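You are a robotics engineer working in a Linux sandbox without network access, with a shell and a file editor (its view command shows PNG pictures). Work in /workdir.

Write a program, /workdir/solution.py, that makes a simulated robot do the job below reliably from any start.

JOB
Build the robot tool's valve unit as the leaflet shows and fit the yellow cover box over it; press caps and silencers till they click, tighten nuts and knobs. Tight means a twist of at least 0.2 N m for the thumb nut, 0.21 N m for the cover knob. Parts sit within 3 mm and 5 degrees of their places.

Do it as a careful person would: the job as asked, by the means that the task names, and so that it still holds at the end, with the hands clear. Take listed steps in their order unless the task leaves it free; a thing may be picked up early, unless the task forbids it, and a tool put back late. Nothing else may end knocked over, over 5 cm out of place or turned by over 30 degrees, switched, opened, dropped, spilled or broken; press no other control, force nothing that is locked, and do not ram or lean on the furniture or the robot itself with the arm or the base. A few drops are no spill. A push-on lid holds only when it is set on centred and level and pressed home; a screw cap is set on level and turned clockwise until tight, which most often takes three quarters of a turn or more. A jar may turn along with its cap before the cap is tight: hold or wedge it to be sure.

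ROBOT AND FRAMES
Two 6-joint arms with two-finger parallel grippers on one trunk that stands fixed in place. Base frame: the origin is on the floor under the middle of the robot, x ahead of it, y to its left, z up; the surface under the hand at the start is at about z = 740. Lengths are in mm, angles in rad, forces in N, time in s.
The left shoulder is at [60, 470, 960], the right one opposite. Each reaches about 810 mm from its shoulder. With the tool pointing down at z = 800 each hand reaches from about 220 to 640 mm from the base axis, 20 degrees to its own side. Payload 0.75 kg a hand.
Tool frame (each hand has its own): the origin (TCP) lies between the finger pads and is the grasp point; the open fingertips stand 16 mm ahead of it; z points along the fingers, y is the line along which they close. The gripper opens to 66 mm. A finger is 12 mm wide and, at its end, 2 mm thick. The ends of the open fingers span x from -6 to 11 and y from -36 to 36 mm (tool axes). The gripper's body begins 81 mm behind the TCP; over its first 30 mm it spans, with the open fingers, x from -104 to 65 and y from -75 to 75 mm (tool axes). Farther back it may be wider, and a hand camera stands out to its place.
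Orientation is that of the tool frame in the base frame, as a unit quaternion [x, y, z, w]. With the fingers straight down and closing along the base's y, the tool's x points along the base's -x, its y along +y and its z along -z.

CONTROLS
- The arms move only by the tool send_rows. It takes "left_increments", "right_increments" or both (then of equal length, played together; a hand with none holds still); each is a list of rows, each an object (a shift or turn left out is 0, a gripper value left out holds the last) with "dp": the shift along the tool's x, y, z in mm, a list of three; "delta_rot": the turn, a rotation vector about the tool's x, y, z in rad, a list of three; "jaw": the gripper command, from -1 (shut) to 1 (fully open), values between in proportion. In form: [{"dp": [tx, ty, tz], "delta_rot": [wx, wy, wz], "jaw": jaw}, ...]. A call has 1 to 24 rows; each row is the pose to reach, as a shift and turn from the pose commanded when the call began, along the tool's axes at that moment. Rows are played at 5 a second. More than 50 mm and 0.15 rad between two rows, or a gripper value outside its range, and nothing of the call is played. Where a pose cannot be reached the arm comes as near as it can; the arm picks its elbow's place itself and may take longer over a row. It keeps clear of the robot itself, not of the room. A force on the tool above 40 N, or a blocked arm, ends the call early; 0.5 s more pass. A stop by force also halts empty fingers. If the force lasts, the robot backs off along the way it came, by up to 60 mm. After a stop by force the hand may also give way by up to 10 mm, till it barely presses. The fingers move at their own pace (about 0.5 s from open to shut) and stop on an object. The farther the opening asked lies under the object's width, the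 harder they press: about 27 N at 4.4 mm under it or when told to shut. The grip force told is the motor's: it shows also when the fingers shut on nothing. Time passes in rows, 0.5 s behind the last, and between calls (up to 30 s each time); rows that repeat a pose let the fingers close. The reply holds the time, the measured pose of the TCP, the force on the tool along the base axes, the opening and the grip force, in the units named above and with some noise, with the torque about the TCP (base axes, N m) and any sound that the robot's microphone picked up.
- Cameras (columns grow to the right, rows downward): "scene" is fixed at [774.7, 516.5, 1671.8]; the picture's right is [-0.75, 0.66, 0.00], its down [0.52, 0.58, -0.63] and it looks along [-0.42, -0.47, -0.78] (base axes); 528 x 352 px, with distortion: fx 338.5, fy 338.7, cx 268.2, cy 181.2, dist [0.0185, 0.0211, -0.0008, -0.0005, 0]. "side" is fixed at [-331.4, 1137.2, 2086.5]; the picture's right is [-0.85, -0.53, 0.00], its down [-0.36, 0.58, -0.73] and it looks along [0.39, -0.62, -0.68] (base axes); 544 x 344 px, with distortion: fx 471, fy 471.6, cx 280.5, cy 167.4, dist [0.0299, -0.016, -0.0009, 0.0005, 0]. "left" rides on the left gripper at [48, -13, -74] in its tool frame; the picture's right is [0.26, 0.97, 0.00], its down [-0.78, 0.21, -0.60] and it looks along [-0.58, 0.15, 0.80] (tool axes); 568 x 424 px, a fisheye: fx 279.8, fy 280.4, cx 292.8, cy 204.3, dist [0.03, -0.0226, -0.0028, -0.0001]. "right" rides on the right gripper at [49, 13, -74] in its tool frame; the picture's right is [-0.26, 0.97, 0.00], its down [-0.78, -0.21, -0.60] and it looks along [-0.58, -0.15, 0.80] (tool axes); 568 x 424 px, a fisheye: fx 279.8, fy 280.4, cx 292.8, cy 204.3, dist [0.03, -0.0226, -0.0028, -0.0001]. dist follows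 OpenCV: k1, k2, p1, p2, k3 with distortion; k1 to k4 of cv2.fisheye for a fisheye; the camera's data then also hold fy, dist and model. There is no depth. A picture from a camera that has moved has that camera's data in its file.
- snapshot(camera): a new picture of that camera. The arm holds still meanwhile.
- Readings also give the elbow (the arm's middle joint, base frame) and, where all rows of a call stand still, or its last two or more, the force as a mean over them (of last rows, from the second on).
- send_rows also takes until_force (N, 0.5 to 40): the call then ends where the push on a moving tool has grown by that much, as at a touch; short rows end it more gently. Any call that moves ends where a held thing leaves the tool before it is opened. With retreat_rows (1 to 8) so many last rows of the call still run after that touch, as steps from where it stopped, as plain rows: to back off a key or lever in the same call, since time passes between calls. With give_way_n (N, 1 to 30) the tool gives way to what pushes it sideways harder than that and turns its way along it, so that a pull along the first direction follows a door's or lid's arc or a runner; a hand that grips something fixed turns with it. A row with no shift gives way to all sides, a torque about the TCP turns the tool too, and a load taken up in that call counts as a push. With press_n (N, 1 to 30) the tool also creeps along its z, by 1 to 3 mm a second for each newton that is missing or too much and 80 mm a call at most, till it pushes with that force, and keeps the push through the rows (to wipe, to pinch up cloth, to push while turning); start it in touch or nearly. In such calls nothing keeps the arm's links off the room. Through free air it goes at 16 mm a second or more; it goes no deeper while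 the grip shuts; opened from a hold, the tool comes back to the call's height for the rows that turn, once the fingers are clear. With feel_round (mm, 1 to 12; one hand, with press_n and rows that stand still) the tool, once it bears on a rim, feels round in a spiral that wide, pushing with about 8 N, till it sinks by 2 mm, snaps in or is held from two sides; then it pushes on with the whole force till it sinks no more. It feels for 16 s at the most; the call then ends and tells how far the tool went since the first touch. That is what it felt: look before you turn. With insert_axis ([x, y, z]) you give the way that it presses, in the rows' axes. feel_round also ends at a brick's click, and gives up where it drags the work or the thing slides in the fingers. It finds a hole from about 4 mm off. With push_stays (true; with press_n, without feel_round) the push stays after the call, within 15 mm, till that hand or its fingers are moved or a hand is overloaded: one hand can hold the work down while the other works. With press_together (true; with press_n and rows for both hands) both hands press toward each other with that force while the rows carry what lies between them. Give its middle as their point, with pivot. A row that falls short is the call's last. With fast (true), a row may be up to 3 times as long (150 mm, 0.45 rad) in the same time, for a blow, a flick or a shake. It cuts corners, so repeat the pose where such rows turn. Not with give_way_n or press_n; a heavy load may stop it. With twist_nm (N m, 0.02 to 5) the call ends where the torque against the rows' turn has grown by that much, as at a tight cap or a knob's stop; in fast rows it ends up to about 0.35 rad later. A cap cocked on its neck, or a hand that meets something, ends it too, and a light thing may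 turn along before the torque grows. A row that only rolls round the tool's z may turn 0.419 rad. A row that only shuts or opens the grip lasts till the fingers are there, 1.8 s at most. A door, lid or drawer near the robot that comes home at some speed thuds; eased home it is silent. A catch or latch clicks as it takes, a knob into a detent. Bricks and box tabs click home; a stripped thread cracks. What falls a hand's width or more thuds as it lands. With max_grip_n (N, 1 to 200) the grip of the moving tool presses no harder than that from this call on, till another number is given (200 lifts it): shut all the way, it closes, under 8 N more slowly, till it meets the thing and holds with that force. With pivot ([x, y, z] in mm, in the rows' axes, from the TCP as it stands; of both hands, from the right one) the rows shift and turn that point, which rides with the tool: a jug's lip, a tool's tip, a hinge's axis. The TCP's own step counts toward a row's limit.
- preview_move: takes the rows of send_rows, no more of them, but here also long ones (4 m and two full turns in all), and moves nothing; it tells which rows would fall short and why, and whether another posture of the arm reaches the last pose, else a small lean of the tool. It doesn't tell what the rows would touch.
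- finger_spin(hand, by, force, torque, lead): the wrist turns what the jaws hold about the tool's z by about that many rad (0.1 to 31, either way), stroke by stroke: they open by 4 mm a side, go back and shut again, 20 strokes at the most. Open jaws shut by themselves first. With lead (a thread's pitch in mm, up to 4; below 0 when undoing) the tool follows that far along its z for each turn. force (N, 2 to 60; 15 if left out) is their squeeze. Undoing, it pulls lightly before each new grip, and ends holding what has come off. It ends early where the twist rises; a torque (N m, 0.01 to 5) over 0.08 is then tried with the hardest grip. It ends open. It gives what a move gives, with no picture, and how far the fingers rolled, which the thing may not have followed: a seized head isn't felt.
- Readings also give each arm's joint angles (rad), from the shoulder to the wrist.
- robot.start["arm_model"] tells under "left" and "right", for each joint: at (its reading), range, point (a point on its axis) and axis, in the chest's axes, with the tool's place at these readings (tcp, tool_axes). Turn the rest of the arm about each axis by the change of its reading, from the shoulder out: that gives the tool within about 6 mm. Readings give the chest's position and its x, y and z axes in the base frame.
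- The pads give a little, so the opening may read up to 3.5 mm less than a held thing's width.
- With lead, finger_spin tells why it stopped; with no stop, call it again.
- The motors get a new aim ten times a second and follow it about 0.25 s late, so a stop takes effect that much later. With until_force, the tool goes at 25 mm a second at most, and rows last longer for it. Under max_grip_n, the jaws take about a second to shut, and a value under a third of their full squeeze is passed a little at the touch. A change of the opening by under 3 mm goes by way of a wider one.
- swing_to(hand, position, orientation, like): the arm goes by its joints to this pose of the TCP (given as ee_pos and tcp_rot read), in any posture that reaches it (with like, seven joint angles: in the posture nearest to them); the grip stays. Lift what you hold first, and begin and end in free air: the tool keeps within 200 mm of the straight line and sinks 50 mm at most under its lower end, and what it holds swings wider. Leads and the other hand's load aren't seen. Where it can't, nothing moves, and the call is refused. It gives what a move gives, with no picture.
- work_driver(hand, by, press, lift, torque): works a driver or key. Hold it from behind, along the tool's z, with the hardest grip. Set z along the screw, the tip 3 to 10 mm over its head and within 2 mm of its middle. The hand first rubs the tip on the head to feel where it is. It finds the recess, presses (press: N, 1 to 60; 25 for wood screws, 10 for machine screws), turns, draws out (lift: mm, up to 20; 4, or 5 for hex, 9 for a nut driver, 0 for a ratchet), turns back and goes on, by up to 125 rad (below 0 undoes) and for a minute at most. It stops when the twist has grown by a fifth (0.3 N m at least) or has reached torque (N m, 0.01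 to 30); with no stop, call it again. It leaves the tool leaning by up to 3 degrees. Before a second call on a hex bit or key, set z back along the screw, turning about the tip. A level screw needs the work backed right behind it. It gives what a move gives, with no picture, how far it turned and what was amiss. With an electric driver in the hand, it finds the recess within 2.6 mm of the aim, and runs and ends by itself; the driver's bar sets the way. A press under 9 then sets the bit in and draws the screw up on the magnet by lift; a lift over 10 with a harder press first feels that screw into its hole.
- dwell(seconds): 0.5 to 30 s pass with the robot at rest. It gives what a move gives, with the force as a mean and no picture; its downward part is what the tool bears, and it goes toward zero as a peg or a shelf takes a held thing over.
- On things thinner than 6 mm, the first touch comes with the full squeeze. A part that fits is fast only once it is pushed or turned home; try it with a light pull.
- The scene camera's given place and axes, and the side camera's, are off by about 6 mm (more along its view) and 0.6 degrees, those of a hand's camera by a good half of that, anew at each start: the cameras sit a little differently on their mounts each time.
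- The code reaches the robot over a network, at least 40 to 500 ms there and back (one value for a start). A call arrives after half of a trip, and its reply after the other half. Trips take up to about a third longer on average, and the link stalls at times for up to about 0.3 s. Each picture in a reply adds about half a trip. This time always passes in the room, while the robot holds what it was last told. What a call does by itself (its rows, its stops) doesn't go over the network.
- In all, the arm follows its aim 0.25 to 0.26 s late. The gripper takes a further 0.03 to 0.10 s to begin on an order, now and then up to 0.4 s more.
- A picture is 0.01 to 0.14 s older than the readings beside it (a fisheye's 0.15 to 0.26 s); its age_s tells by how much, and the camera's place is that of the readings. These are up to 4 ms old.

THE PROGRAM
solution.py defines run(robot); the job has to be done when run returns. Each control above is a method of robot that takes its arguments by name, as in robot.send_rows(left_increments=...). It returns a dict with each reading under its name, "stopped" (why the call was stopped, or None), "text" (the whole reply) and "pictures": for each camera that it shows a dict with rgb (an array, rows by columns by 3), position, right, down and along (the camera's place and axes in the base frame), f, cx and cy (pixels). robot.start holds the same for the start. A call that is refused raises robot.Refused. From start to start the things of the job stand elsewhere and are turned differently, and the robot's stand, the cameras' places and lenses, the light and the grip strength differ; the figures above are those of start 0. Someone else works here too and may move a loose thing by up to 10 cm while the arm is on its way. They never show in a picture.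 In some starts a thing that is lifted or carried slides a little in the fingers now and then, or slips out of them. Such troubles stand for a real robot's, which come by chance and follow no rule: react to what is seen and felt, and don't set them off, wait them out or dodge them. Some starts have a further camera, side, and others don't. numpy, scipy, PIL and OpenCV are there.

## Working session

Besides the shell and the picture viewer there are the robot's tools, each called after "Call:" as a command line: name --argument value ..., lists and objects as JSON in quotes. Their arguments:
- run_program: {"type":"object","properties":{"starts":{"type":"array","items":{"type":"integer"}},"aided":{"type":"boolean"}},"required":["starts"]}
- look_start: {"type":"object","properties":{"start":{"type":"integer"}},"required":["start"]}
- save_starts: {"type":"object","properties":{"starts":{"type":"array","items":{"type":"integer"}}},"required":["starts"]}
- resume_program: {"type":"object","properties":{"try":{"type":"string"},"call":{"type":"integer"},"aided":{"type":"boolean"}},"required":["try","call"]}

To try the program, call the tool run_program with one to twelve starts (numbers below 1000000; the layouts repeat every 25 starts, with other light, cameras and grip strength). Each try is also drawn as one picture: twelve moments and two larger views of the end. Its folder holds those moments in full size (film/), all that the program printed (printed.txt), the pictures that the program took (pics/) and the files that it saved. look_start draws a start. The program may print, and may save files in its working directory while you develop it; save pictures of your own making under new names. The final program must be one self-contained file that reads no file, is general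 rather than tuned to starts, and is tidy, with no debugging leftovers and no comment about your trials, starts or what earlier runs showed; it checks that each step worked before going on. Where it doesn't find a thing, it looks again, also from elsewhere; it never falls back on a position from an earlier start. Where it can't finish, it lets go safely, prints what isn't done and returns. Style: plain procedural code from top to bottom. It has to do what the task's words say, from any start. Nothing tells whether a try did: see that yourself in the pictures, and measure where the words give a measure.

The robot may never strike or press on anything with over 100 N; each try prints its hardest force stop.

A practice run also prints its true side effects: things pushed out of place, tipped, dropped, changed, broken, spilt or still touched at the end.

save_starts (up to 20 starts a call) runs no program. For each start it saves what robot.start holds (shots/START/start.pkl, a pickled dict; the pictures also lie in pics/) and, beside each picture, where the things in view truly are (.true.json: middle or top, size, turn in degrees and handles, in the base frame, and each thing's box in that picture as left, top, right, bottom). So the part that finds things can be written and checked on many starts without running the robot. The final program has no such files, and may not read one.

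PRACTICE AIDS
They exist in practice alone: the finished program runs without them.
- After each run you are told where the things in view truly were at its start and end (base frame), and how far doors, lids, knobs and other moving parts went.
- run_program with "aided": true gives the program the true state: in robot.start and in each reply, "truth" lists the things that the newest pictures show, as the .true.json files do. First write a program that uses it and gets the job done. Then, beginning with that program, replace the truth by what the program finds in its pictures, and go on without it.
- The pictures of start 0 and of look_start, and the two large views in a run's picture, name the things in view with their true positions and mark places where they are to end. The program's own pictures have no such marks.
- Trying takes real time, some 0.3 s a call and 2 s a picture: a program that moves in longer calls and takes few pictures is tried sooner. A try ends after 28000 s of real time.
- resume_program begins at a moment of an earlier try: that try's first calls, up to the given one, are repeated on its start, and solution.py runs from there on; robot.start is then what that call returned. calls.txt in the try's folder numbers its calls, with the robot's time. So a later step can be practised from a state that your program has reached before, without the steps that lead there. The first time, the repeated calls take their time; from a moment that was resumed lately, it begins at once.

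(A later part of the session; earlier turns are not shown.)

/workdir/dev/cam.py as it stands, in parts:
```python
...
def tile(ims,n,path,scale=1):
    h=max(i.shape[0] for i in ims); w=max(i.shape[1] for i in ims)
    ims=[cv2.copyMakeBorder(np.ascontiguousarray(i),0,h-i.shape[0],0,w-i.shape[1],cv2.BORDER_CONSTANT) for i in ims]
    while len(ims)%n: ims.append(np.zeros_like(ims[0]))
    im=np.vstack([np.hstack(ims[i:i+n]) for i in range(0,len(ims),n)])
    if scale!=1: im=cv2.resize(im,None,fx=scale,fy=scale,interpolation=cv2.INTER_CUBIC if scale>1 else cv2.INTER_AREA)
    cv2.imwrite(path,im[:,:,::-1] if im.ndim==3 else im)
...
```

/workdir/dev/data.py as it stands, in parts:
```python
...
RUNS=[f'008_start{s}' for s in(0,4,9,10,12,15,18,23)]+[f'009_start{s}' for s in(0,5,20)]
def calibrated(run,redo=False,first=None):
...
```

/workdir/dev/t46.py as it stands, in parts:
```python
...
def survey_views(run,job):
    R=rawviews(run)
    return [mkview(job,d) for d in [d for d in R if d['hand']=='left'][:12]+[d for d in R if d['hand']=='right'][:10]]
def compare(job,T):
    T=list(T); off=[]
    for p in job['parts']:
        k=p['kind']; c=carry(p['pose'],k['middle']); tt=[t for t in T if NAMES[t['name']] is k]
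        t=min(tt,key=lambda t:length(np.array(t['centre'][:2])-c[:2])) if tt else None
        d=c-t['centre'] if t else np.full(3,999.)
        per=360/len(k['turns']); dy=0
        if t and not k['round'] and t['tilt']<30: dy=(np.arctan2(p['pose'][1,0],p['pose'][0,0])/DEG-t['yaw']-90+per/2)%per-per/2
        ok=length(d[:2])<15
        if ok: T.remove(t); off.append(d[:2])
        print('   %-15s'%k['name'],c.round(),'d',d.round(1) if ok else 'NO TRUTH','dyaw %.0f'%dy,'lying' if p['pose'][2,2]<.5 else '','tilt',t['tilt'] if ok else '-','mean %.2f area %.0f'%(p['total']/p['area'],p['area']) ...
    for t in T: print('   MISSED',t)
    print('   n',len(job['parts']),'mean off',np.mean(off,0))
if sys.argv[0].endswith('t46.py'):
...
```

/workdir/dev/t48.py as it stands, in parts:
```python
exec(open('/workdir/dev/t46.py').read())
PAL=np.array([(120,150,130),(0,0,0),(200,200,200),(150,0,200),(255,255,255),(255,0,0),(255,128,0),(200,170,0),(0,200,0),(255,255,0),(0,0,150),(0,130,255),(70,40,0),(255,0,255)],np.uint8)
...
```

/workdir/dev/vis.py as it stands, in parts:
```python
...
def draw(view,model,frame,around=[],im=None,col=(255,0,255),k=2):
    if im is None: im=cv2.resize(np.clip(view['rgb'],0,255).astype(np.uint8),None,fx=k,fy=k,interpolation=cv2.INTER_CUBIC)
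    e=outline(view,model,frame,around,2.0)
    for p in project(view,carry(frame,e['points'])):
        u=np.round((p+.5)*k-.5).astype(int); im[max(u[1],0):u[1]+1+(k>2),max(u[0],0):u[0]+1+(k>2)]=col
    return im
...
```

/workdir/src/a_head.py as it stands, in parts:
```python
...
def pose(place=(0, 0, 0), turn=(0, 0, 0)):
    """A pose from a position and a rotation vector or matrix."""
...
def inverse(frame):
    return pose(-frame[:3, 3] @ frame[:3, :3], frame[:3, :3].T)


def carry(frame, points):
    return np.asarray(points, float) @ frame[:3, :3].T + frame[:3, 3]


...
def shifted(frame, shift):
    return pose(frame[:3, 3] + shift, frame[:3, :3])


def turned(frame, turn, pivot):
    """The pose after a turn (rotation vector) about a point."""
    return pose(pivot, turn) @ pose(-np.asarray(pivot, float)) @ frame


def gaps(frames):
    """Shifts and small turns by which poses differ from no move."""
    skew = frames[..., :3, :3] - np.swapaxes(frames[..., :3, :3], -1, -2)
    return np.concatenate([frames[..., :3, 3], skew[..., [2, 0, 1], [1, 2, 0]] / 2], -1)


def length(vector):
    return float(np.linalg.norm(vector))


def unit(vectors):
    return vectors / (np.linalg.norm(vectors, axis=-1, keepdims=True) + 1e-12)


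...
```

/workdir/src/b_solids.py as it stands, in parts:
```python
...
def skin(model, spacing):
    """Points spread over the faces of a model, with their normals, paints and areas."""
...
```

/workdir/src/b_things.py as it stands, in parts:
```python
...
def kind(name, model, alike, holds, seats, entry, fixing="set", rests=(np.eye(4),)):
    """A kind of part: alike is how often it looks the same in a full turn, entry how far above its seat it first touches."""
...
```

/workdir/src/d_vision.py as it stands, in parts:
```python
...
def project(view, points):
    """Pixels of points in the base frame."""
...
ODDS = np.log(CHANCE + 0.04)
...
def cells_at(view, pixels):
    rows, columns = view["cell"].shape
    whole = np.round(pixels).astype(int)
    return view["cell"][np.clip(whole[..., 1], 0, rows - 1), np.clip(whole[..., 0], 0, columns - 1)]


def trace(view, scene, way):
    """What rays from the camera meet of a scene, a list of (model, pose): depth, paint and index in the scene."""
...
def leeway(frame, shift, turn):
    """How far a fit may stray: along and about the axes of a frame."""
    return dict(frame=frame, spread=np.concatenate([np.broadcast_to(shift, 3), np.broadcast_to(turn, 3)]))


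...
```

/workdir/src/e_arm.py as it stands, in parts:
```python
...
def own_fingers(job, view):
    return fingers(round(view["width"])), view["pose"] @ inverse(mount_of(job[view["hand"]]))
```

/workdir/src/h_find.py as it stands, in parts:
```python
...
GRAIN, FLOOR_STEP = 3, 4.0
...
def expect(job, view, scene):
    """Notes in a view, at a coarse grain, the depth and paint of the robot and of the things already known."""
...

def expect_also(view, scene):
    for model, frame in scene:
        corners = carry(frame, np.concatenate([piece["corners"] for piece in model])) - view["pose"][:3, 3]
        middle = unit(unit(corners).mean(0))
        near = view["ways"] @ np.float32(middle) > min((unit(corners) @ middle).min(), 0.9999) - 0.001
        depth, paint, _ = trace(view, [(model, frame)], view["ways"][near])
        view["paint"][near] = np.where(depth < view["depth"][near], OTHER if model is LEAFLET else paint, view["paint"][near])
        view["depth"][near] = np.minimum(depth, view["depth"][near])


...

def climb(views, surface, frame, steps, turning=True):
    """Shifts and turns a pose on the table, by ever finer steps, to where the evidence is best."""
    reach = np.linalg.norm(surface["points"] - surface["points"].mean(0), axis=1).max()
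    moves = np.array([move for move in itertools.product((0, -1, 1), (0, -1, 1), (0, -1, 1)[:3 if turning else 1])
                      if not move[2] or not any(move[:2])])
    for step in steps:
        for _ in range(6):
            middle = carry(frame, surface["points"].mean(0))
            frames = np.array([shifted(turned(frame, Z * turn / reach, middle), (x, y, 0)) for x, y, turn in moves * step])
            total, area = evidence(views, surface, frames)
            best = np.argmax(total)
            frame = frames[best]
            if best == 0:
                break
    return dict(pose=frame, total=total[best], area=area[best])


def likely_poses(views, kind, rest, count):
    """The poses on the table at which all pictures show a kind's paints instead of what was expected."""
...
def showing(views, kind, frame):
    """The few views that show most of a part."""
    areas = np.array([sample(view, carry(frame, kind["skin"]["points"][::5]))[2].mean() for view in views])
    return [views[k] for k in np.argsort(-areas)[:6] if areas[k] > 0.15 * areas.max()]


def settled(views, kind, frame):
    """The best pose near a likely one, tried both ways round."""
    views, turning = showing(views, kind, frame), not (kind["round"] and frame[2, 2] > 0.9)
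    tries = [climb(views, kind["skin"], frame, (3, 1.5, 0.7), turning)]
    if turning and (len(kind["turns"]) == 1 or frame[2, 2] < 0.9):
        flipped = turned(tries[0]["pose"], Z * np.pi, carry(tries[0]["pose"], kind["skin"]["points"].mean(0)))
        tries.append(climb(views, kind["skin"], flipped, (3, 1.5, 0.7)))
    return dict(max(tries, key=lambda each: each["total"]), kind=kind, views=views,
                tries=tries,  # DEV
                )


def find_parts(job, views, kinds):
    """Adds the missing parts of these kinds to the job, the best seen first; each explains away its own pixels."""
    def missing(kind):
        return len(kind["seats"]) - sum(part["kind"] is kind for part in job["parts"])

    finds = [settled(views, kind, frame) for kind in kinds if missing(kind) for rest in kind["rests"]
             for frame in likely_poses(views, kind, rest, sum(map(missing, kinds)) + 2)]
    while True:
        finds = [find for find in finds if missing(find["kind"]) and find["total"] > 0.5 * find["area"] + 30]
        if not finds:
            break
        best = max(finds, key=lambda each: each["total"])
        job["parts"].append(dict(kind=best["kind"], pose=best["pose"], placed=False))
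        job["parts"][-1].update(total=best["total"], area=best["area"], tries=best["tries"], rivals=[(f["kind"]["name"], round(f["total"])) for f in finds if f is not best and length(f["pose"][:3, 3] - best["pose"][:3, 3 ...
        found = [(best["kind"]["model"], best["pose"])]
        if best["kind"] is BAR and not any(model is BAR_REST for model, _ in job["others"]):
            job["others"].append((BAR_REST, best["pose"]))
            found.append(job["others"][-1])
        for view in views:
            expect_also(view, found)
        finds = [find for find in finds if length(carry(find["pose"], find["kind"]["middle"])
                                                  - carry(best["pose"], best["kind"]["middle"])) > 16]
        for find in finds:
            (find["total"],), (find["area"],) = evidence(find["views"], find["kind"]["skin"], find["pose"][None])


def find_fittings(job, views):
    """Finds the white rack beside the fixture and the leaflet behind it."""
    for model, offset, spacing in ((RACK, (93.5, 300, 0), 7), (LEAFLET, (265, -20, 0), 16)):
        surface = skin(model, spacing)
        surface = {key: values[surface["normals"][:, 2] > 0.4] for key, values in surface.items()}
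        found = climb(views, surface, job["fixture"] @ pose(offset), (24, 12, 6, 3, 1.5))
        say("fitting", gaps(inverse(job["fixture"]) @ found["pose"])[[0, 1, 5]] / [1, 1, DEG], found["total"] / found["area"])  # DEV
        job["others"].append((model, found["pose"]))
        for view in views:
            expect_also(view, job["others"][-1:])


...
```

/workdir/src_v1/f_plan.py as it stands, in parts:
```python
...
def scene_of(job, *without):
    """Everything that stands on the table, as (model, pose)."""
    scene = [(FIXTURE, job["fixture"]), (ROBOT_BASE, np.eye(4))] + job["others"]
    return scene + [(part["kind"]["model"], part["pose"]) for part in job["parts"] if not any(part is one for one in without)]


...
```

```bash
cd /workdir; python - <<'E'
s=open('src/h_find.py').read()
a=s.index('def expect_also'); b=s.index('def climb')
s=s[:a]+'''def in_front(view, model, frame):
    """The coarse pixels in which a thing would hide what is expected, with its depth and paint there."""
    corners = unit(carry(frame, np.concatenate([piece["corners"] for piece in model])) - view["pose"][:3, 3])
    middle = unit(corners.mean(0))
    near = np.nonzero(view["ways"] @ np.float32(middle) > (corners @ middle).min() - 0.001)
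    depth, paint, _ = trace(view, [(model, frame)], view["ways"][near])
    nearer = depth < view["depth"][near]
    return (near[0][nearer], near[1][nearer]), depth[nearer], paint[nearer]


def expect_also(view, scene):
    for model, frame in scene:
        pixels, depth, paint = in_front(view, model, frame)
        view["depth"][pixels], view["paint"][pixels] = depth, OTHER if model is LEAFLET else paint


def support(views, model, frame):
    """How much the pictures speak for a thing at a pose, and how many pixels of it they show."""
    total = area = 0.0
    for view in views:
        pixels, _, paint = in_front(view, model, frame)
        cells = view["cell"][GRAIN * pixels[1], GRAIN * pixels[0]]
        total += GRAIN ** 2 * (ODDS[cells, paint] - ODDS[cells, view["paint"][pixels]]).sum()
        area += GRAIN ** 2 * len(paint)
    return dict(total=total, area=area)


def sample(view, points):
    """For points in the room: their colour cells, the odds of what was expected there, and how many pixels a square mm takes."""
    pixels, out = project(view, points), points - view["pose"][:3, 3]
    coarse = tuple(np.clip(pixels[..., k] / GRAIN + 0.5, 0, view["depth"].shape[k] - 1).astype(int) for k in (0, 1))
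    square, cells = np.einsum("...i,...i", out, out), cells_at(view, pixels)
    return cells, ODDS[cells, view["paint"][coarse]], (square < (view["depth"][coarse] + 3) ** 2) * view["focal"][0] ** 2 / square


def evidence(views, surface, frames):
    """A quick estimate of the support for each of several poses that lie close together."""
    normals = surface["normals"] @ frames[0, :3, :3].T
    paints = np.where((surface["paints"] == METAL) & (normals[:, 2] < 0.6), MIRROR, surface["paints"])
    total = np.zeros(len(frames))
    for view in views:
        facing = (normals * unit(view["pose"][:3, 3] - carry(frames[0], surface["points"]))).sum(1)
        front = facing > 0.05
        cells, expected, scale = sample(view, surface["points"][front] @ frames[:, :3, :3].transpose(0, 2, 1) + frames[:, None, :3, 3])
        total += (scale * (ODDS[cells, paints[front]] - expected)) @ (surface["areas"] * facing)[front]
    return total


'''+s[b:]
s=s.replace('''            total, area = evidence(views, surface, frames)
            best = np.argmax(total)
            frame = frames[best]
            if best == 0:
                break
    return dict(pose=frame, total=total[best], area=area[best])''','''            best = np.argmax(evidence(views, surface, frames))
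            frame = frames[best]
            if best == 0:
                break
    return frame''')
s=s.replace('''        flipped = turned(tries[0]["pose"], Z * np.pi, carry(tries[0]["pose"], kind["skin"]["points"].mean(0)))
        tries.append(climb(views, kind["skin"], flipped, (3, 1.5, 0.7)))
    return dict(max(tries, key=lambda each: each["total"]), kind=kind, views=views,''','''        flipped = turned(tries[0], Z * np.pi, carry(tries[0], kind["middle"]))
        tries += [flipped, climb(views, kind["skin"], flipped, (3, 1.5, 0.7))]
        tries.append(turned(tries[2], Z * np.pi, carry(tries[2], kind["middle"])))
    tries = [dict(support(views, kind["model"], frame), pose=frame) for frame in tries]
    return dict(max(tries, key=lambda each: each["total"]), kind=kind, views=views,''')
s=s.replace('''            (find["total"],), (find["area"],) = evidence(find["views"], find["kind"]["skin"], find["pose"][None])''','''            if length(find["pose"][:3, 3] - best["pose"][:3, 3]) < 250:
                find.update(support(find["views"], find["kind"]["model"], find["pose"]))''')
s=s.replace('''gaps(inverse(job["fixture"]) @ found["pose"])[[0, 1, 5]] / [1, 1, DEG], found["total"] / found["area"])''','''gaps(inverse(job["fixture"]) @ found)[[0, 1, 5]] / [1, 1, DEG])''').replace('append((model, found["pose"]))','append((model, found))')
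open('src/h_find.py','w').write(s)
s=open('src/d_vision.py').read()
s=s.replace('''    rows, columns = view["cell"].shape
    whole = np.round(pixels).astype(int)
    return view["cell"][np.clip(whole[..., 1], 0, rows - 1), np.clip(whole[..., 0], 0, columns - 1)]''','''    return view["cell"][tuple(np.clip(pixels[..., 1 - k] + 0.5, 0, view["cell"].shape[k] - 1).astype(int) for k in (0, 1))]''')
open('src/d_vision.py','w').write(s)
s=open('dev/t46.py').read()
s=s.replace("sorted([round(x['total']) for x in p['tries']])[::-1][1:3]","[round(x['total']) for x in p['tries']]")
s=s.replace("print('   %-15s'","if os.environ.get('ALL') or k is COVER or not ok and k not in(SILENCER,KNOB) or p['pose'][2,2]<.5 or abs(dy)>5 or ok and t['tilt']>0 or p['total']<1.1*p['area'] or any(r[1]>.85*p['total'] and r[0]!=k['name'] for r in p['rivals']): print('   %-15s'")
s=s.replace("np.mean(off,0))","np.mean(off,0),'max dev',abs(off-np.mean(off,0)).max(0))")
open('dev/t46.py','w').write(s)
E
python dev/t46.py
```

```text
008_start0
fitting [ 93.49 301.5   -0.63]
fitting [236.77  29.91  -5.31]
time 1.283923864364624 1.4579219818115234 14.91099739074707
   cover           [ 328. -505.  814.] d [ 1.1 -0.  -1.1] dyaw -2  tilt 0 mean 2.40 area 53217 127931 [] [121228, 127641, 127931, 121599]
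   coil            [210.   2. 752.] d [ 0.9 -0.6  0. ] dyaw 0  tilt 0 mean 1.80 area 2376 4270 [('coil', 2761), ('knob', 3893)] [4270]
   n 18 mean off [1.2  0.26] max dev [1.36 4.08]
008_start4
fitting [ 95. 300.   0.]
fitting [269.65 -80.71   4.32]
time 1.4645087718963623 1.4901971817016602 12.290611028671265
   cover           [ 412. -350.  814.] d [ 8.7  0.2 -1.1] dyaw -1  tilt 0 mean 2.92 area 90585 264064 [] [264064, 254863, 254250, 263281]
   valve           [591.  46. 751.] d [7.  1.6 0. ] dyaw 0 lying tilt 90 mean 2.21 area 8334 18455 [('valve', 8081)] [12559, -4749, 18455, -4988]
   valve           [732. 194. 774.] d [6.5 0.  0. ] dyaw -4  tilt 0 mean 1.05 area 3645 3819 [] [3819, 2192, 2259, 3621]
   n 18 mean off [7.25 0.91] max dev [1.62 1.72]
008_start9
fitting [ 95.  301.5   0. ]
fitting [265.21 -13.21   4.32]
time 1.1199827194213867 1.2017745971679688 9.87946605682373
   cover           [ 425. -467.  814.] d [ 5.3  0.9 -1.1] dyaw -0  tilt 0 mean 2.95 area 80919 238704 [] [233800, 226658, 230806, 238704]
   valve           [452.  88. 751.] d NO TRUTH dyaw 0 lying tilt - mean 1.29 area 8487 10932 [] [9558, -2676, 10932, -6068]
   coil            [420. 134. 752.] d [ 4.2 -0.   0. ] dyaw 0  tilt 0 mean 1.93 area 2781 5356 [('coil', 3248), ('knob', 4662)] [5356]
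   MISSED {'name': 'air valve', 'centre': [429.0, 100.0, 751.0], 'size': [22.0, 54.0, 68.0], 'yaw': -62.0, 'tilt': 90, 'foot_top_z': [740.0, 762.0]}
   n 18 mean off [ 4.93 -0.57] max dev [1.16 1.5 ]
008_start10
fitting [ 93.5  301.5    0.63]
fitting [263.6  -97.5   -1.66]
time 1.2001159191131592 1.3917579650878906 8.865438222885132
   cover           [ 417. -333.  814.] d [-2.4  0.3 -1.1] dyaw 0  tilt 0 mean 2.95 area 91719 270620 [] [268760, 258453, 260186, 270620]
   silencer        [561. 101. 749.] d [-3.6 -0.1 -0.3] dyaw 0 lying tilt 96 mean 2.91 area 1656 4812 [('silencer', 2073)] [4812, 1332, 2567, 1997]
   n 18 mean off [-2.83  0.61] max dev [1.99 0.96]
008_start12
fitting [ 95.  301.5   0. ]
fitting [250.15 -45.4    3.66]
time 0.8520190715789795 0.7247018814086914 5.932478427886963
   cover           [ 408. -221.  814.] d [-4.   5.7 -1.1] dyaw 0  tilt 0 mean 2.54 area 113364 288287 [] [275866, 287625, 288287, 276123]
   silencer        [435. 353. 749.] d [-3.   2.2 -0.3] dyaw 0 lying tilt 96 mean 2.89 area 1692 4883 [] [2408, 1526, 4883, 1137]
   knob            [388. -49. 749.] d NO TRUTH dyaw 0  tilt - mean 2.25 area 3213 7236 [('coil', 6813), ('coil', 5911)] [7236]
   n 18 mean off [-4.17  2.07] max dev [1.77 7.52]
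008_start15
fitting [ 93.5 301.5   0. ]
fitting [278.69 -18.9   -4.65]
time 0.8430635929107666 0.9772710800170898 9.518934965133667
   cover           [ 485. -460.  814.] d [ 3.6  3.2 -1.1] dyaw -1  tilt 0 mean 2.59 area 93762 242946 [] [222853, 234685, 242946, 230493]
   valve           [407. 236. 774.] d [0.3 0.3 0. ] dyaw 2  tilt 0 mean 0.98 area 5742 5620 [] [3741, 5349, 5620, 3612]
   valve           [684. 408. 774.] d [2.1 1.3 0. ] dyaw 1  tilt 0 mean 0.80 area 3231 2592 [] [2592, 492, 114, 2459]
   n 18 mean off [1.8  1.44] max dev [1.77 1.9 ]
008_start18
fitting [ 93.5  301.5   -0.63]
fitting [272.61   1.59  -2.99]
time 1.1731860637664795 1.3299801349639893 9.02036166191101
   cover           [ 454. -309.  814.] d NO TRUTH dyaw 1  tilt - mean 2.72 area 92178 250572 [] [235056, 250424, 250572, 235283]
   valve           [509. 583. 751.] d [10.9  3.   0. ] dyaw 0 lying tilt 90 mean 2.22 area 4554 10093 [] [10093, -2589, 6935, -2735]
   MISSED {'name': 'yellow cover', 'centre': [437.0, -313.0, 815.0], 'size': [230.0, 150.0, 150.0], 'yaw': -134.0, 'tilt': 0, 'foot_top_z': [740.0, 890.0], 'handles': [[437.0, -313.0, 882.0]]}
   MISSED {'name': 'cover knob', 'centre': [366.0, -121.0, 749.0], 'size': [30.0, 30.0, 18.0], 'yaw': -24.0, 'tilt': 0, 'foot_top_z': [740.0, 758.0]}
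   n 18 mean off [11.25  4.09] max dev [1.16 1.12]
008_start23
fitting [ 93.51 301.5    0.63]
fitting [241.12  70.93  -2.  ]
time 1.0007798671722412 0.8817346096038818 7.040805816650391
   cover           [ 583. -486.  814.] d [ 0.5  6.7 -1.1] dyaw 2  tilt 0 mean 2.82 area 85689 241589 [('cover', 217801)] [220213, 213546, 234493, 241589]
   valve           [606. 363. 751.] d [-0.1  1.9  0. ] dyaw 0 lying tilt 90 mean 2.06 area 5031 10343 [('valve', 4411), ('valve', 7703)] [10343, -2861, 7103, -4437]
   n 18 mean off [0.95 2.27] max dev [1.18 4.45]
```

```bash
cd /workdir; cat > dev/t49.py <<'E'
exec(open('/workdir/dev/t46.py').read())
ims=[]
for run in RUNS[:8]:
    job=calibrated(run); job.update(parts=[],others=[]); views=survey_views(run,job)
    out=[]
    for i,v in enumerate(views):
        if v['pose'][0,3]>290: continue
        r=fit(v,ROBOT_BASE[:1],np.eye(4),[own_fingers(job,v)],leeway(np.eye(4),(8,.01,.01),1e-4),(14,7,3,2))
        if r['count']>30: out.append((i,round(r['pose'][0,3],1),round(r['share'],2),r['count']))
        if run in('008_start18','008_start12') and r['count']>30 and len(ims)<12: ims.append(draw(v,ROBOT_BASE[:1],np.eye(4),[own_fingers(job,v)],k=1)[:200])
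    print(run,job['fixture'][:2,3].round(1),[tuple(map(float,o)) for o in out])
tile(ims,3,'/workdir/tmp/a.png',.9)
E
python dev/t49.py
```

```text
008_start0 [383.4 -50. ] [(0.0, 2.3, 1.0, 72.0), (2.0, 2.7, 0.74, 88.0), (5.0, -2.1, 1.0, 66.0), (10.0, -2.4, 0.69, 61.0), (12.0, 2.7, 1.0, 35.0), (21.0, -1.4, 0.86, 36.0)]
008_start4 [439.8   1. ] [(21.0, 5.6, 0.97, 35.0)]
008_start9 [ 437.1 -100.7] [(0.0, 0.9, 1.0, 68.0), (11.0, 2.6, 0.79, 129.0), (20.0, 1.5, 0.79, 107.0), (21.0, 1.9, 0.99, 181.0)]
008_start10 [430.1   0.5] [(10.0, -4.4, 1.0, 39.0), (11.0, -4.9, 0.66, 41.0)]
008_start12 [428.1 102.5] [(11.0, -4.5, 0.67, 67.0), (12.0, -7.7, 1.0, 68.0), (21.0, -6.2, 1.0, 36.0)]
008_start15 [433.8 -48.6] [(10.0, -1.4, 0.98, 45.0), (11.0, -1.5, 0.69, 48.0), (20.0, -0.3, 0.78, 99.0)]
008_start18 [444.3 104. ] [(10.0, 8.8, 0.98, 177.0), (20.0, -3.9, 0.22, 33.0), (21.0, 8.9, 0.93, 180.0)]
008_start23 [433.6 -97.6] [(0.0, -2.1, 1.0, 87.0), (10.0, -2.7, 0.64, 47.0), (20.0, -0.9, 0.59, 32.0)]
```

View /workdir/tmp/a.png

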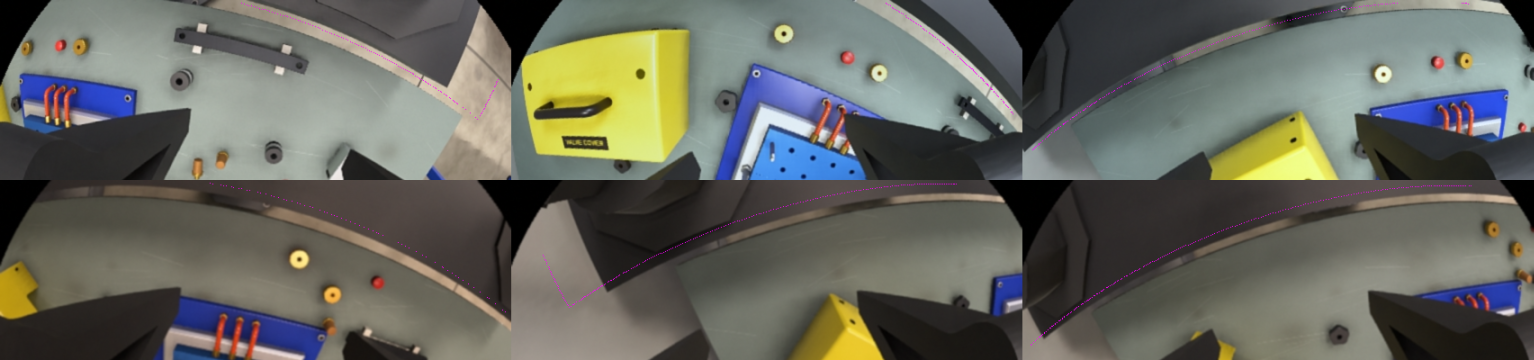

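```bash
cd /workdir; cat > dev/t50.py <<'E'
exec(open('/workdir/dev/t46.py').read())
PAL=np.array([(120,150,130),(0,0,0),(200,200,200),(150,0,200),(255,255,255),(255,0,0),(255,128,0),(200,170,0),(0,200,0),(255,255,0),(0,0,150),(0,130,255),(70,40,0),(255,0,255)],np.uint8)
def crops(job,views,P,kind=VALVE,half=50,k=2.5,n=6,labels=True):
    ims=[];l2=[]
    for v in (showing(views,kind,pose(P))*n)[:n]:
        u=project(v,np.array(P,float)+Z*10).round().astype(int); im=None
        im=cv2.resize(v['rgb'],None,fx=2,fy=2,interpolation=cv2.INTER_CUBIC); im=(255*(im/255.)**.7).astype(np.uint8)
        for p in job['parts']:
            if length(p['pose'][:3,3]-P)<120: draw(v,p['kind']['model'],p['pose'],[own_fingers(job,v)]+scene_of(job,p),im)
        u=np.clip(u,0,[567,423])
        a=np.pad(im,((2*half,)*2,(2*half,)*2,(0,0)))[2*u[1]:2*u[1]+4*half,2*u[0]:2*u[0]+4*half]; l=PAL[CHANCE.argmax(1)[np.pad(v['cell'],half)[u[1]:u[1]+2*half,u[0]:u[0]+2*half]]]
        ims.append(cv2.resize(a,None,fx=k/2,fy=k/2,interpolation=cv2.INTER_CUBIC)); l2.append(cv2.resize(l,None,fx=k,fy=k,interpolation=cv2.INTER_NEAREST))
    return ims+(l2 if labels else [])
if sys.argv[0].endswith('t50.py'):
    run=sys.argv[1]; P=[float(x) for x in sys.argv[2:4]]+[740]
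    job=calibrated(run); job.update(parts=[],others=[]); views=survey_views(run,job)
    for v in views: expect(job,v,scene_of(job))
    find_fittings(job,views); clean=[dict(v,depth=v['depth'].copy(),paint=v['paint'].copy()) for v in views]
    for f in FAMILIES[:3]:
        if VALVE in f:
            for r in VALVE['rests']:
                for fr in likely_poses(views,VALVE,r,6):
                    s=settled(views,VALVE,fr); print(carry(fr,VALVE['middle']).round(),fr[:3,2],'->',carry(s['pose'],VALVE['middle']).round(),s['pose'][:3,2],[round(t['total']) for t in s['tries']])
        find_parts(job,views,f)
    tile(crops(job,clean,P),6,'/workdir/tmp/a.png')
E
sed -i 's/if VALVE in f:/if any(k is VALVE for k in f):/' dev/t50.py; python dev/t50.py 008_start9 440 95
```

```text
[436.  88. 774.] [0. 0. 1.] -> [436.  88. 774.] [0. 0. 1.] [6056, 7502, 7225, 5991]
[448. 196. 774.] [0. 0. 1.] -> [446. 196. 774.] [0. 0. 1.] [8103, 5503, 5030, 7429]
[255. 340. 774.] [0. 0. 1.] -> [257. 340. 774.] [0. 0. 1.] [3011, 4597, 4553, 2953]
[443. 107. 751.] [0.5  0.87 0.  ] -> [440. 108. 751.] [0.07 1.   0.  ] [5258, -1667, 4299, 1306]
[436. 101. 751.] [-0.71  0.71  0.  ] -> [452.  88. 751.] [ 0.76 -0.64  0.  ] [9558, -2676, 10932, -6068]
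```

View /workdir/tmp/a.png

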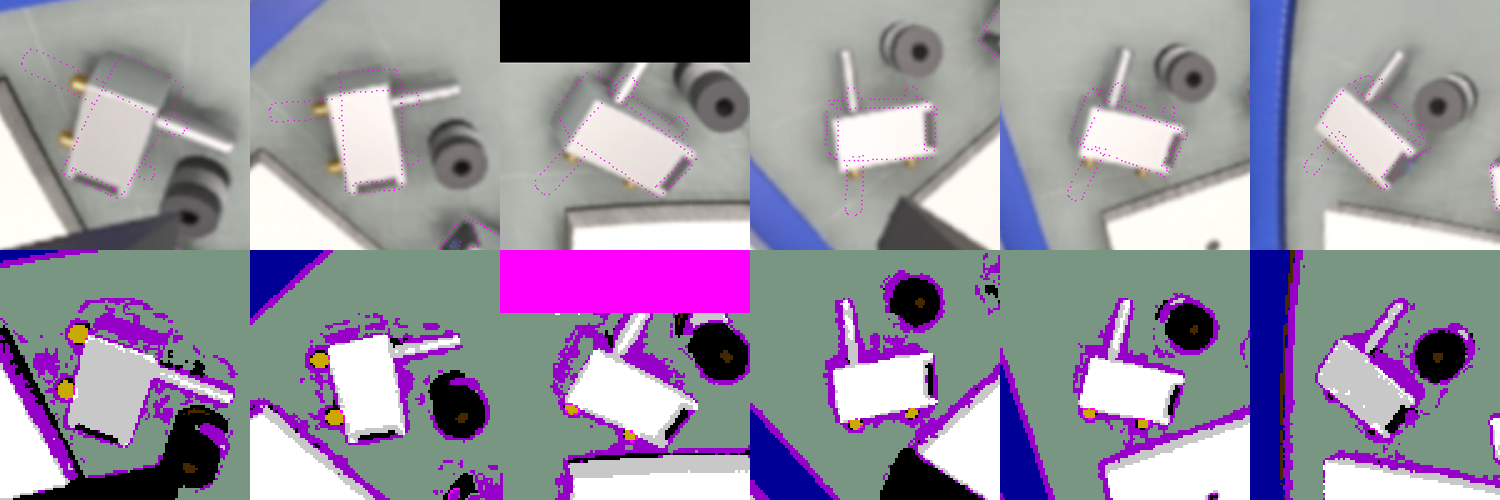

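```bash
cd /workdir; python - <<'E'
s=open('src/h_find.py').read()
a=s.index('def settled'); b=s.index('def find_parts')
s=s[:a]+'''def upward(surface, frame):
    return {key: values[surface["normals"] @ frame[2, :3] > 0.4] for key, values in surface.items()}


def settled(views, kind, frame):
    """The best pose near a likely one, tried at all turns and both ways round."""
    views, turning = showing(views, kind, frame), not (kind["round"] and frame[2, 2] > 0.9)
    if frame[2, 2] < 0.9:
        top = upward(kind["skin"], frame)
        middle = carry(frame, top["points"].mean(0))
        frames = np.array([shifted(turned(frame, Z * yaw * DEG, middle), (x, y, 0))
                           for yaw in range(0, 360, 15) for x in (0, -6, 6) for y in (0, -6, 6)])
        frame = frames[np.argmax(evidence(views, top, frames))]
    tries = [climb(views, kind["skin"], frame, (3, 1.5, 0.7), turning)]
    if len(kind["turns"]) == 1 and frame[2, 2] > 0.9:
        flipped = turned(tries[0], Z * np.pi, carry(tries[0], kind["middle"]))
        tries += [flipped, climb(views, kind["skin"], flipped, (3, 1.5, 0.7))]
        tries.append(turned(tries[2], Z * np.pi, carry(tries[2], kind["middle"])))
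    tries = [dict(support(views, kind["model"], frame), pose=frame) for frame in tries]
    return dict(max(tries, key=lambda each: each["total"]), kind=kind, views=views,
                tries=tries,  # DEV
                )


'''+s[b:]
s=s.replace('''        surface = skin(model, spacing)
        surface = {key: values[surface["normals"][:, 2] > 0.4] for key, values in surface.items()}
        found = climb(views, surface, ''','''        found = climb(views, upward(skin(model, spacing), np.eye(4)), ''')
s=s.replace('''    """Finds the white rack beside the fixture and the leaflet behind it."""
''','''    """Finds the edge of the robot's own base, the white rack beside the fixture and the leaflet behind it."""
    fits = [fit(view, ROBOT_BASE[:1], np.eye(4), [own_fingers(job, view)], leeway(np.eye(4), (8, 0.01, 0.01), 1e-4), (14, 7, 3, 2))
            for view in views if view["pose"][0, 3] < 290]
    job["others"] = [(ROBOT_BASE, pose(X * np.median([each["pose"][0, 3] for each in fits if each["share"] > 0.6 and each["count"] > 30] or [0])))]
    say("base", job["others"][0][1][0, 3])  # DEV
    for view in views:
        expect(job, view, scene_of(job))
''')
open('src/h_find.py','w').write(s)
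s=open('src/f_plan.py').read()
s=s.replace('[(FIXTURE, job["fixture"]), (ROBOT_BASE, np.eye(4))] + job["others"]','[(FIXTURE, job["fixture"])] + job["others"]')
open('src/f_plan.py','w').write(s)
s=open('dev/t46.py').read()
s=s.replace("    for v in views: expect(job,v,scene_of(job))\n","").replace("ok=length(d[:2])<15","ok=length(d[:2]-(job['others'][0][1][0,3]+2,0))<12")
open('dev/t46.py','w').write(s)
E
python dev/t46.py
```

```text
008_start0
base 0.47227622892429744
fitting [ 93.49 301.5   -0.63]
fitting [236.77  29.91  -5.31]
time 1.1920928955078125e-06 2.5935349464416504 12.551955938339233
   cover           [ 328. -505.  814.] d [ 1.1 -0.  -1.1] dyaw -2  tilt 0 mean 2.40 area 53217 127931 [] [121228, 127641, 127931, 121599]
   coil            [210.   2. 752.] d [ 0.9 -0.6  0. ] dyaw 0  tilt 0 mean 1.80 area 2376 4270 [('coil', 2798), ('knob', 3893)] [4270]
   n 18 mean off [1.2  0.26] max dev [1.36 4.08]
008_start4
base 5.58362161747023
fitting [ 95. 300.   0.]
fitting [269.65 -80.71   4.32]
time 1.9073486328125e-06 2.4014997482299805 10.90047001838684
   cover           [ 412. -350.  814.] d [ 8.7  0.2 -1.1] dyaw -1  tilt 0 mean 2.92 area 90585 264064 [] [264064, 254863, 254250, 263281]
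   valve           [591.  46. 751.] d [7.1 1.5 0. ] dyaw 0 lying tilt 90 mean 2.22 area 8280 18363 [('valve', 8081), ('valve', 13300)] [18363]
   valve           [732. 194. 774.] d [6.5 0.  0. ] dyaw -4  tilt 0 mean 1.05 area 3645 3819 [] [3819, 2192, 2259, 3621]
   n 18 mean off [7.26 0.91] max dev [1.63 1.72]
008_start9
base 1.695944712429895
fitting [ 95.  301.5   0. ]
fitting [265.21 -13.21   4.32]
time 7.152557373046875e-07 1.9778156280517578 9.645245552062988
   cover           [ 425. -467.  814.] d [ 5.3  0.9 -1.1] dyaw -0  tilt 0 mean 2.95 area 80919 238704 [] [233800, 226658, 230806, 238704]
   valve           [434. 100. 751.] d [ 5.3 -0.2  0. ] dyaw 0 lying tilt 90 mean 1.88 area 8541 16087 [] [16087]
   coil            [420. 134. 752.] d [ 4.2 -0.   0. ] dyaw 0  tilt 0 mean 1.93 area 2781 5356 [('coil', 3227), ('knob', 4662)] [5356]
   n 18 mean off [ 4.95 -0.54] max dev [1.15 1.47]
008_start10
base -4.648289699106593
fitting [ 93.5  301.5    0.63]
fitting [263.6  -97.5   -1.66]
time 4.76837158203125e-07 2.219158172607422 9.791373014450073
   cover           [ 417. -333.  814.] d [-2.4  0.3 -1.1] dyaw 0  tilt 0 mean 2.95 area 91719 270620 [] [268760, 258453, 260186, 270620]
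   silencer        [561. 101. 749.] d [-3.6 -0.1 -0.3] dyaw 0 lying tilt 96 mean 2.91 area 1656 4812 [('silencer', 2073)] [4812]
   n 18 mean off [-2.83  0.61] max dev [1.99 0.96]
008_start12
base -6.160077577698785
fitting [ 95.  301.5   0. ]
fitting [250.15 -45.4    3.66]
time 7.152557373046875e-07 1.7156541347503662 6.735827684402466
   cover           [ 408. -221.  814.] d [-4.   5.7 -1.1] dyaw 0  tilt 0 mean 2.54 area 113364 288287 [] [275866, 287625, 288287, 276123]
   silencer        [435. 353. 749.] d [-3.1  2.3 -0.3] dyaw 0 lying tilt 96 mean 2.90 area 1674 4863 [] [4863]
   knob            [388. -49. 749.] d NO TRUTH dyaw 0  tilt - mean 2.25 area 3213 7236 [('coil', 6813), ('coil', 5785)] [7236]
   n 18 mean off [-4.18  2.07] max dev [1.76 7.53]
008_start15
base -1.4122193477568623
fitting [ 93.5 301.5   0. ]
fitting [278.69 -18.9   -4.65]
time 7.152557373046875e-07 2.1525890827178955 9.178890228271484
   cover           [ 485. -460.  814.] d [ 3.6  3.2 -1.1] dyaw -1  tilt 0 mean 2.59 area 93762 242946 [] [222853, 234685, 242946, 230493]
   valve           [407. 236. 774.] d [0.3 0.3 0. ] dyaw 2  tilt 0 mean 0.98 area 5742 5620 [] [3741, 5349, 5620, 3612]
   valve           [684. 408. 774.] d [2.1 1.3 0. ] dyaw 1  tilt 0 mean 0.80 area 3231 2592 [] [2592, 492, 114, 2459]
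   n 18 mean off [1.8  1.44] max dev [1.77 1.9 ]
008_start18
base 8.867484129972002
fitting [ 93.5  301.5   -0.63]
fitting [272.61   1.59  -2.99]
time 1.430511474609375e-06 1.8601059913635254 9.195626258850098
   cover           [ 454. -309.  814.] d [16.9  4.  -1.1] dyaw 1  tilt 0 mean 2.72 area 92178 250572 [] [235056, 250424, 250572, 235283]
   valve           [509. 583. 751.] d [11.   3.4  0. ] dyaw 0 lying tilt 90 mean 2.22 area 4563 10120 [] [10120]
   n 18 mean off [11.82  4.13] max dev [5.12 0.89]
008_start23
base -2.40914793635192
fitting [ 93.51 301.5    0.63]
fitting [241.12  70.93  -2.  ]
time 1.6689300537109375e-06 2.016791582107544 8.348227262496948
   cover           [ 583. -486.  814.] d [ 0.5  6.7 -1.1] dyaw 2  tilt 0 mean 2.82 area 85689 241589 [('cover', 217801)] [220213, 213546, 234493, 241589]
   valve           [606. 362. 751.] d [-0.2  1.2  0. ] dyaw 0 lying tilt 90 mean 1.93 area 5103 9855 [('valve', 4411), ('valve', 7483)] [9855]
   n 18 mean off [0.94 2.23] max dev [1.19 4.49]
```

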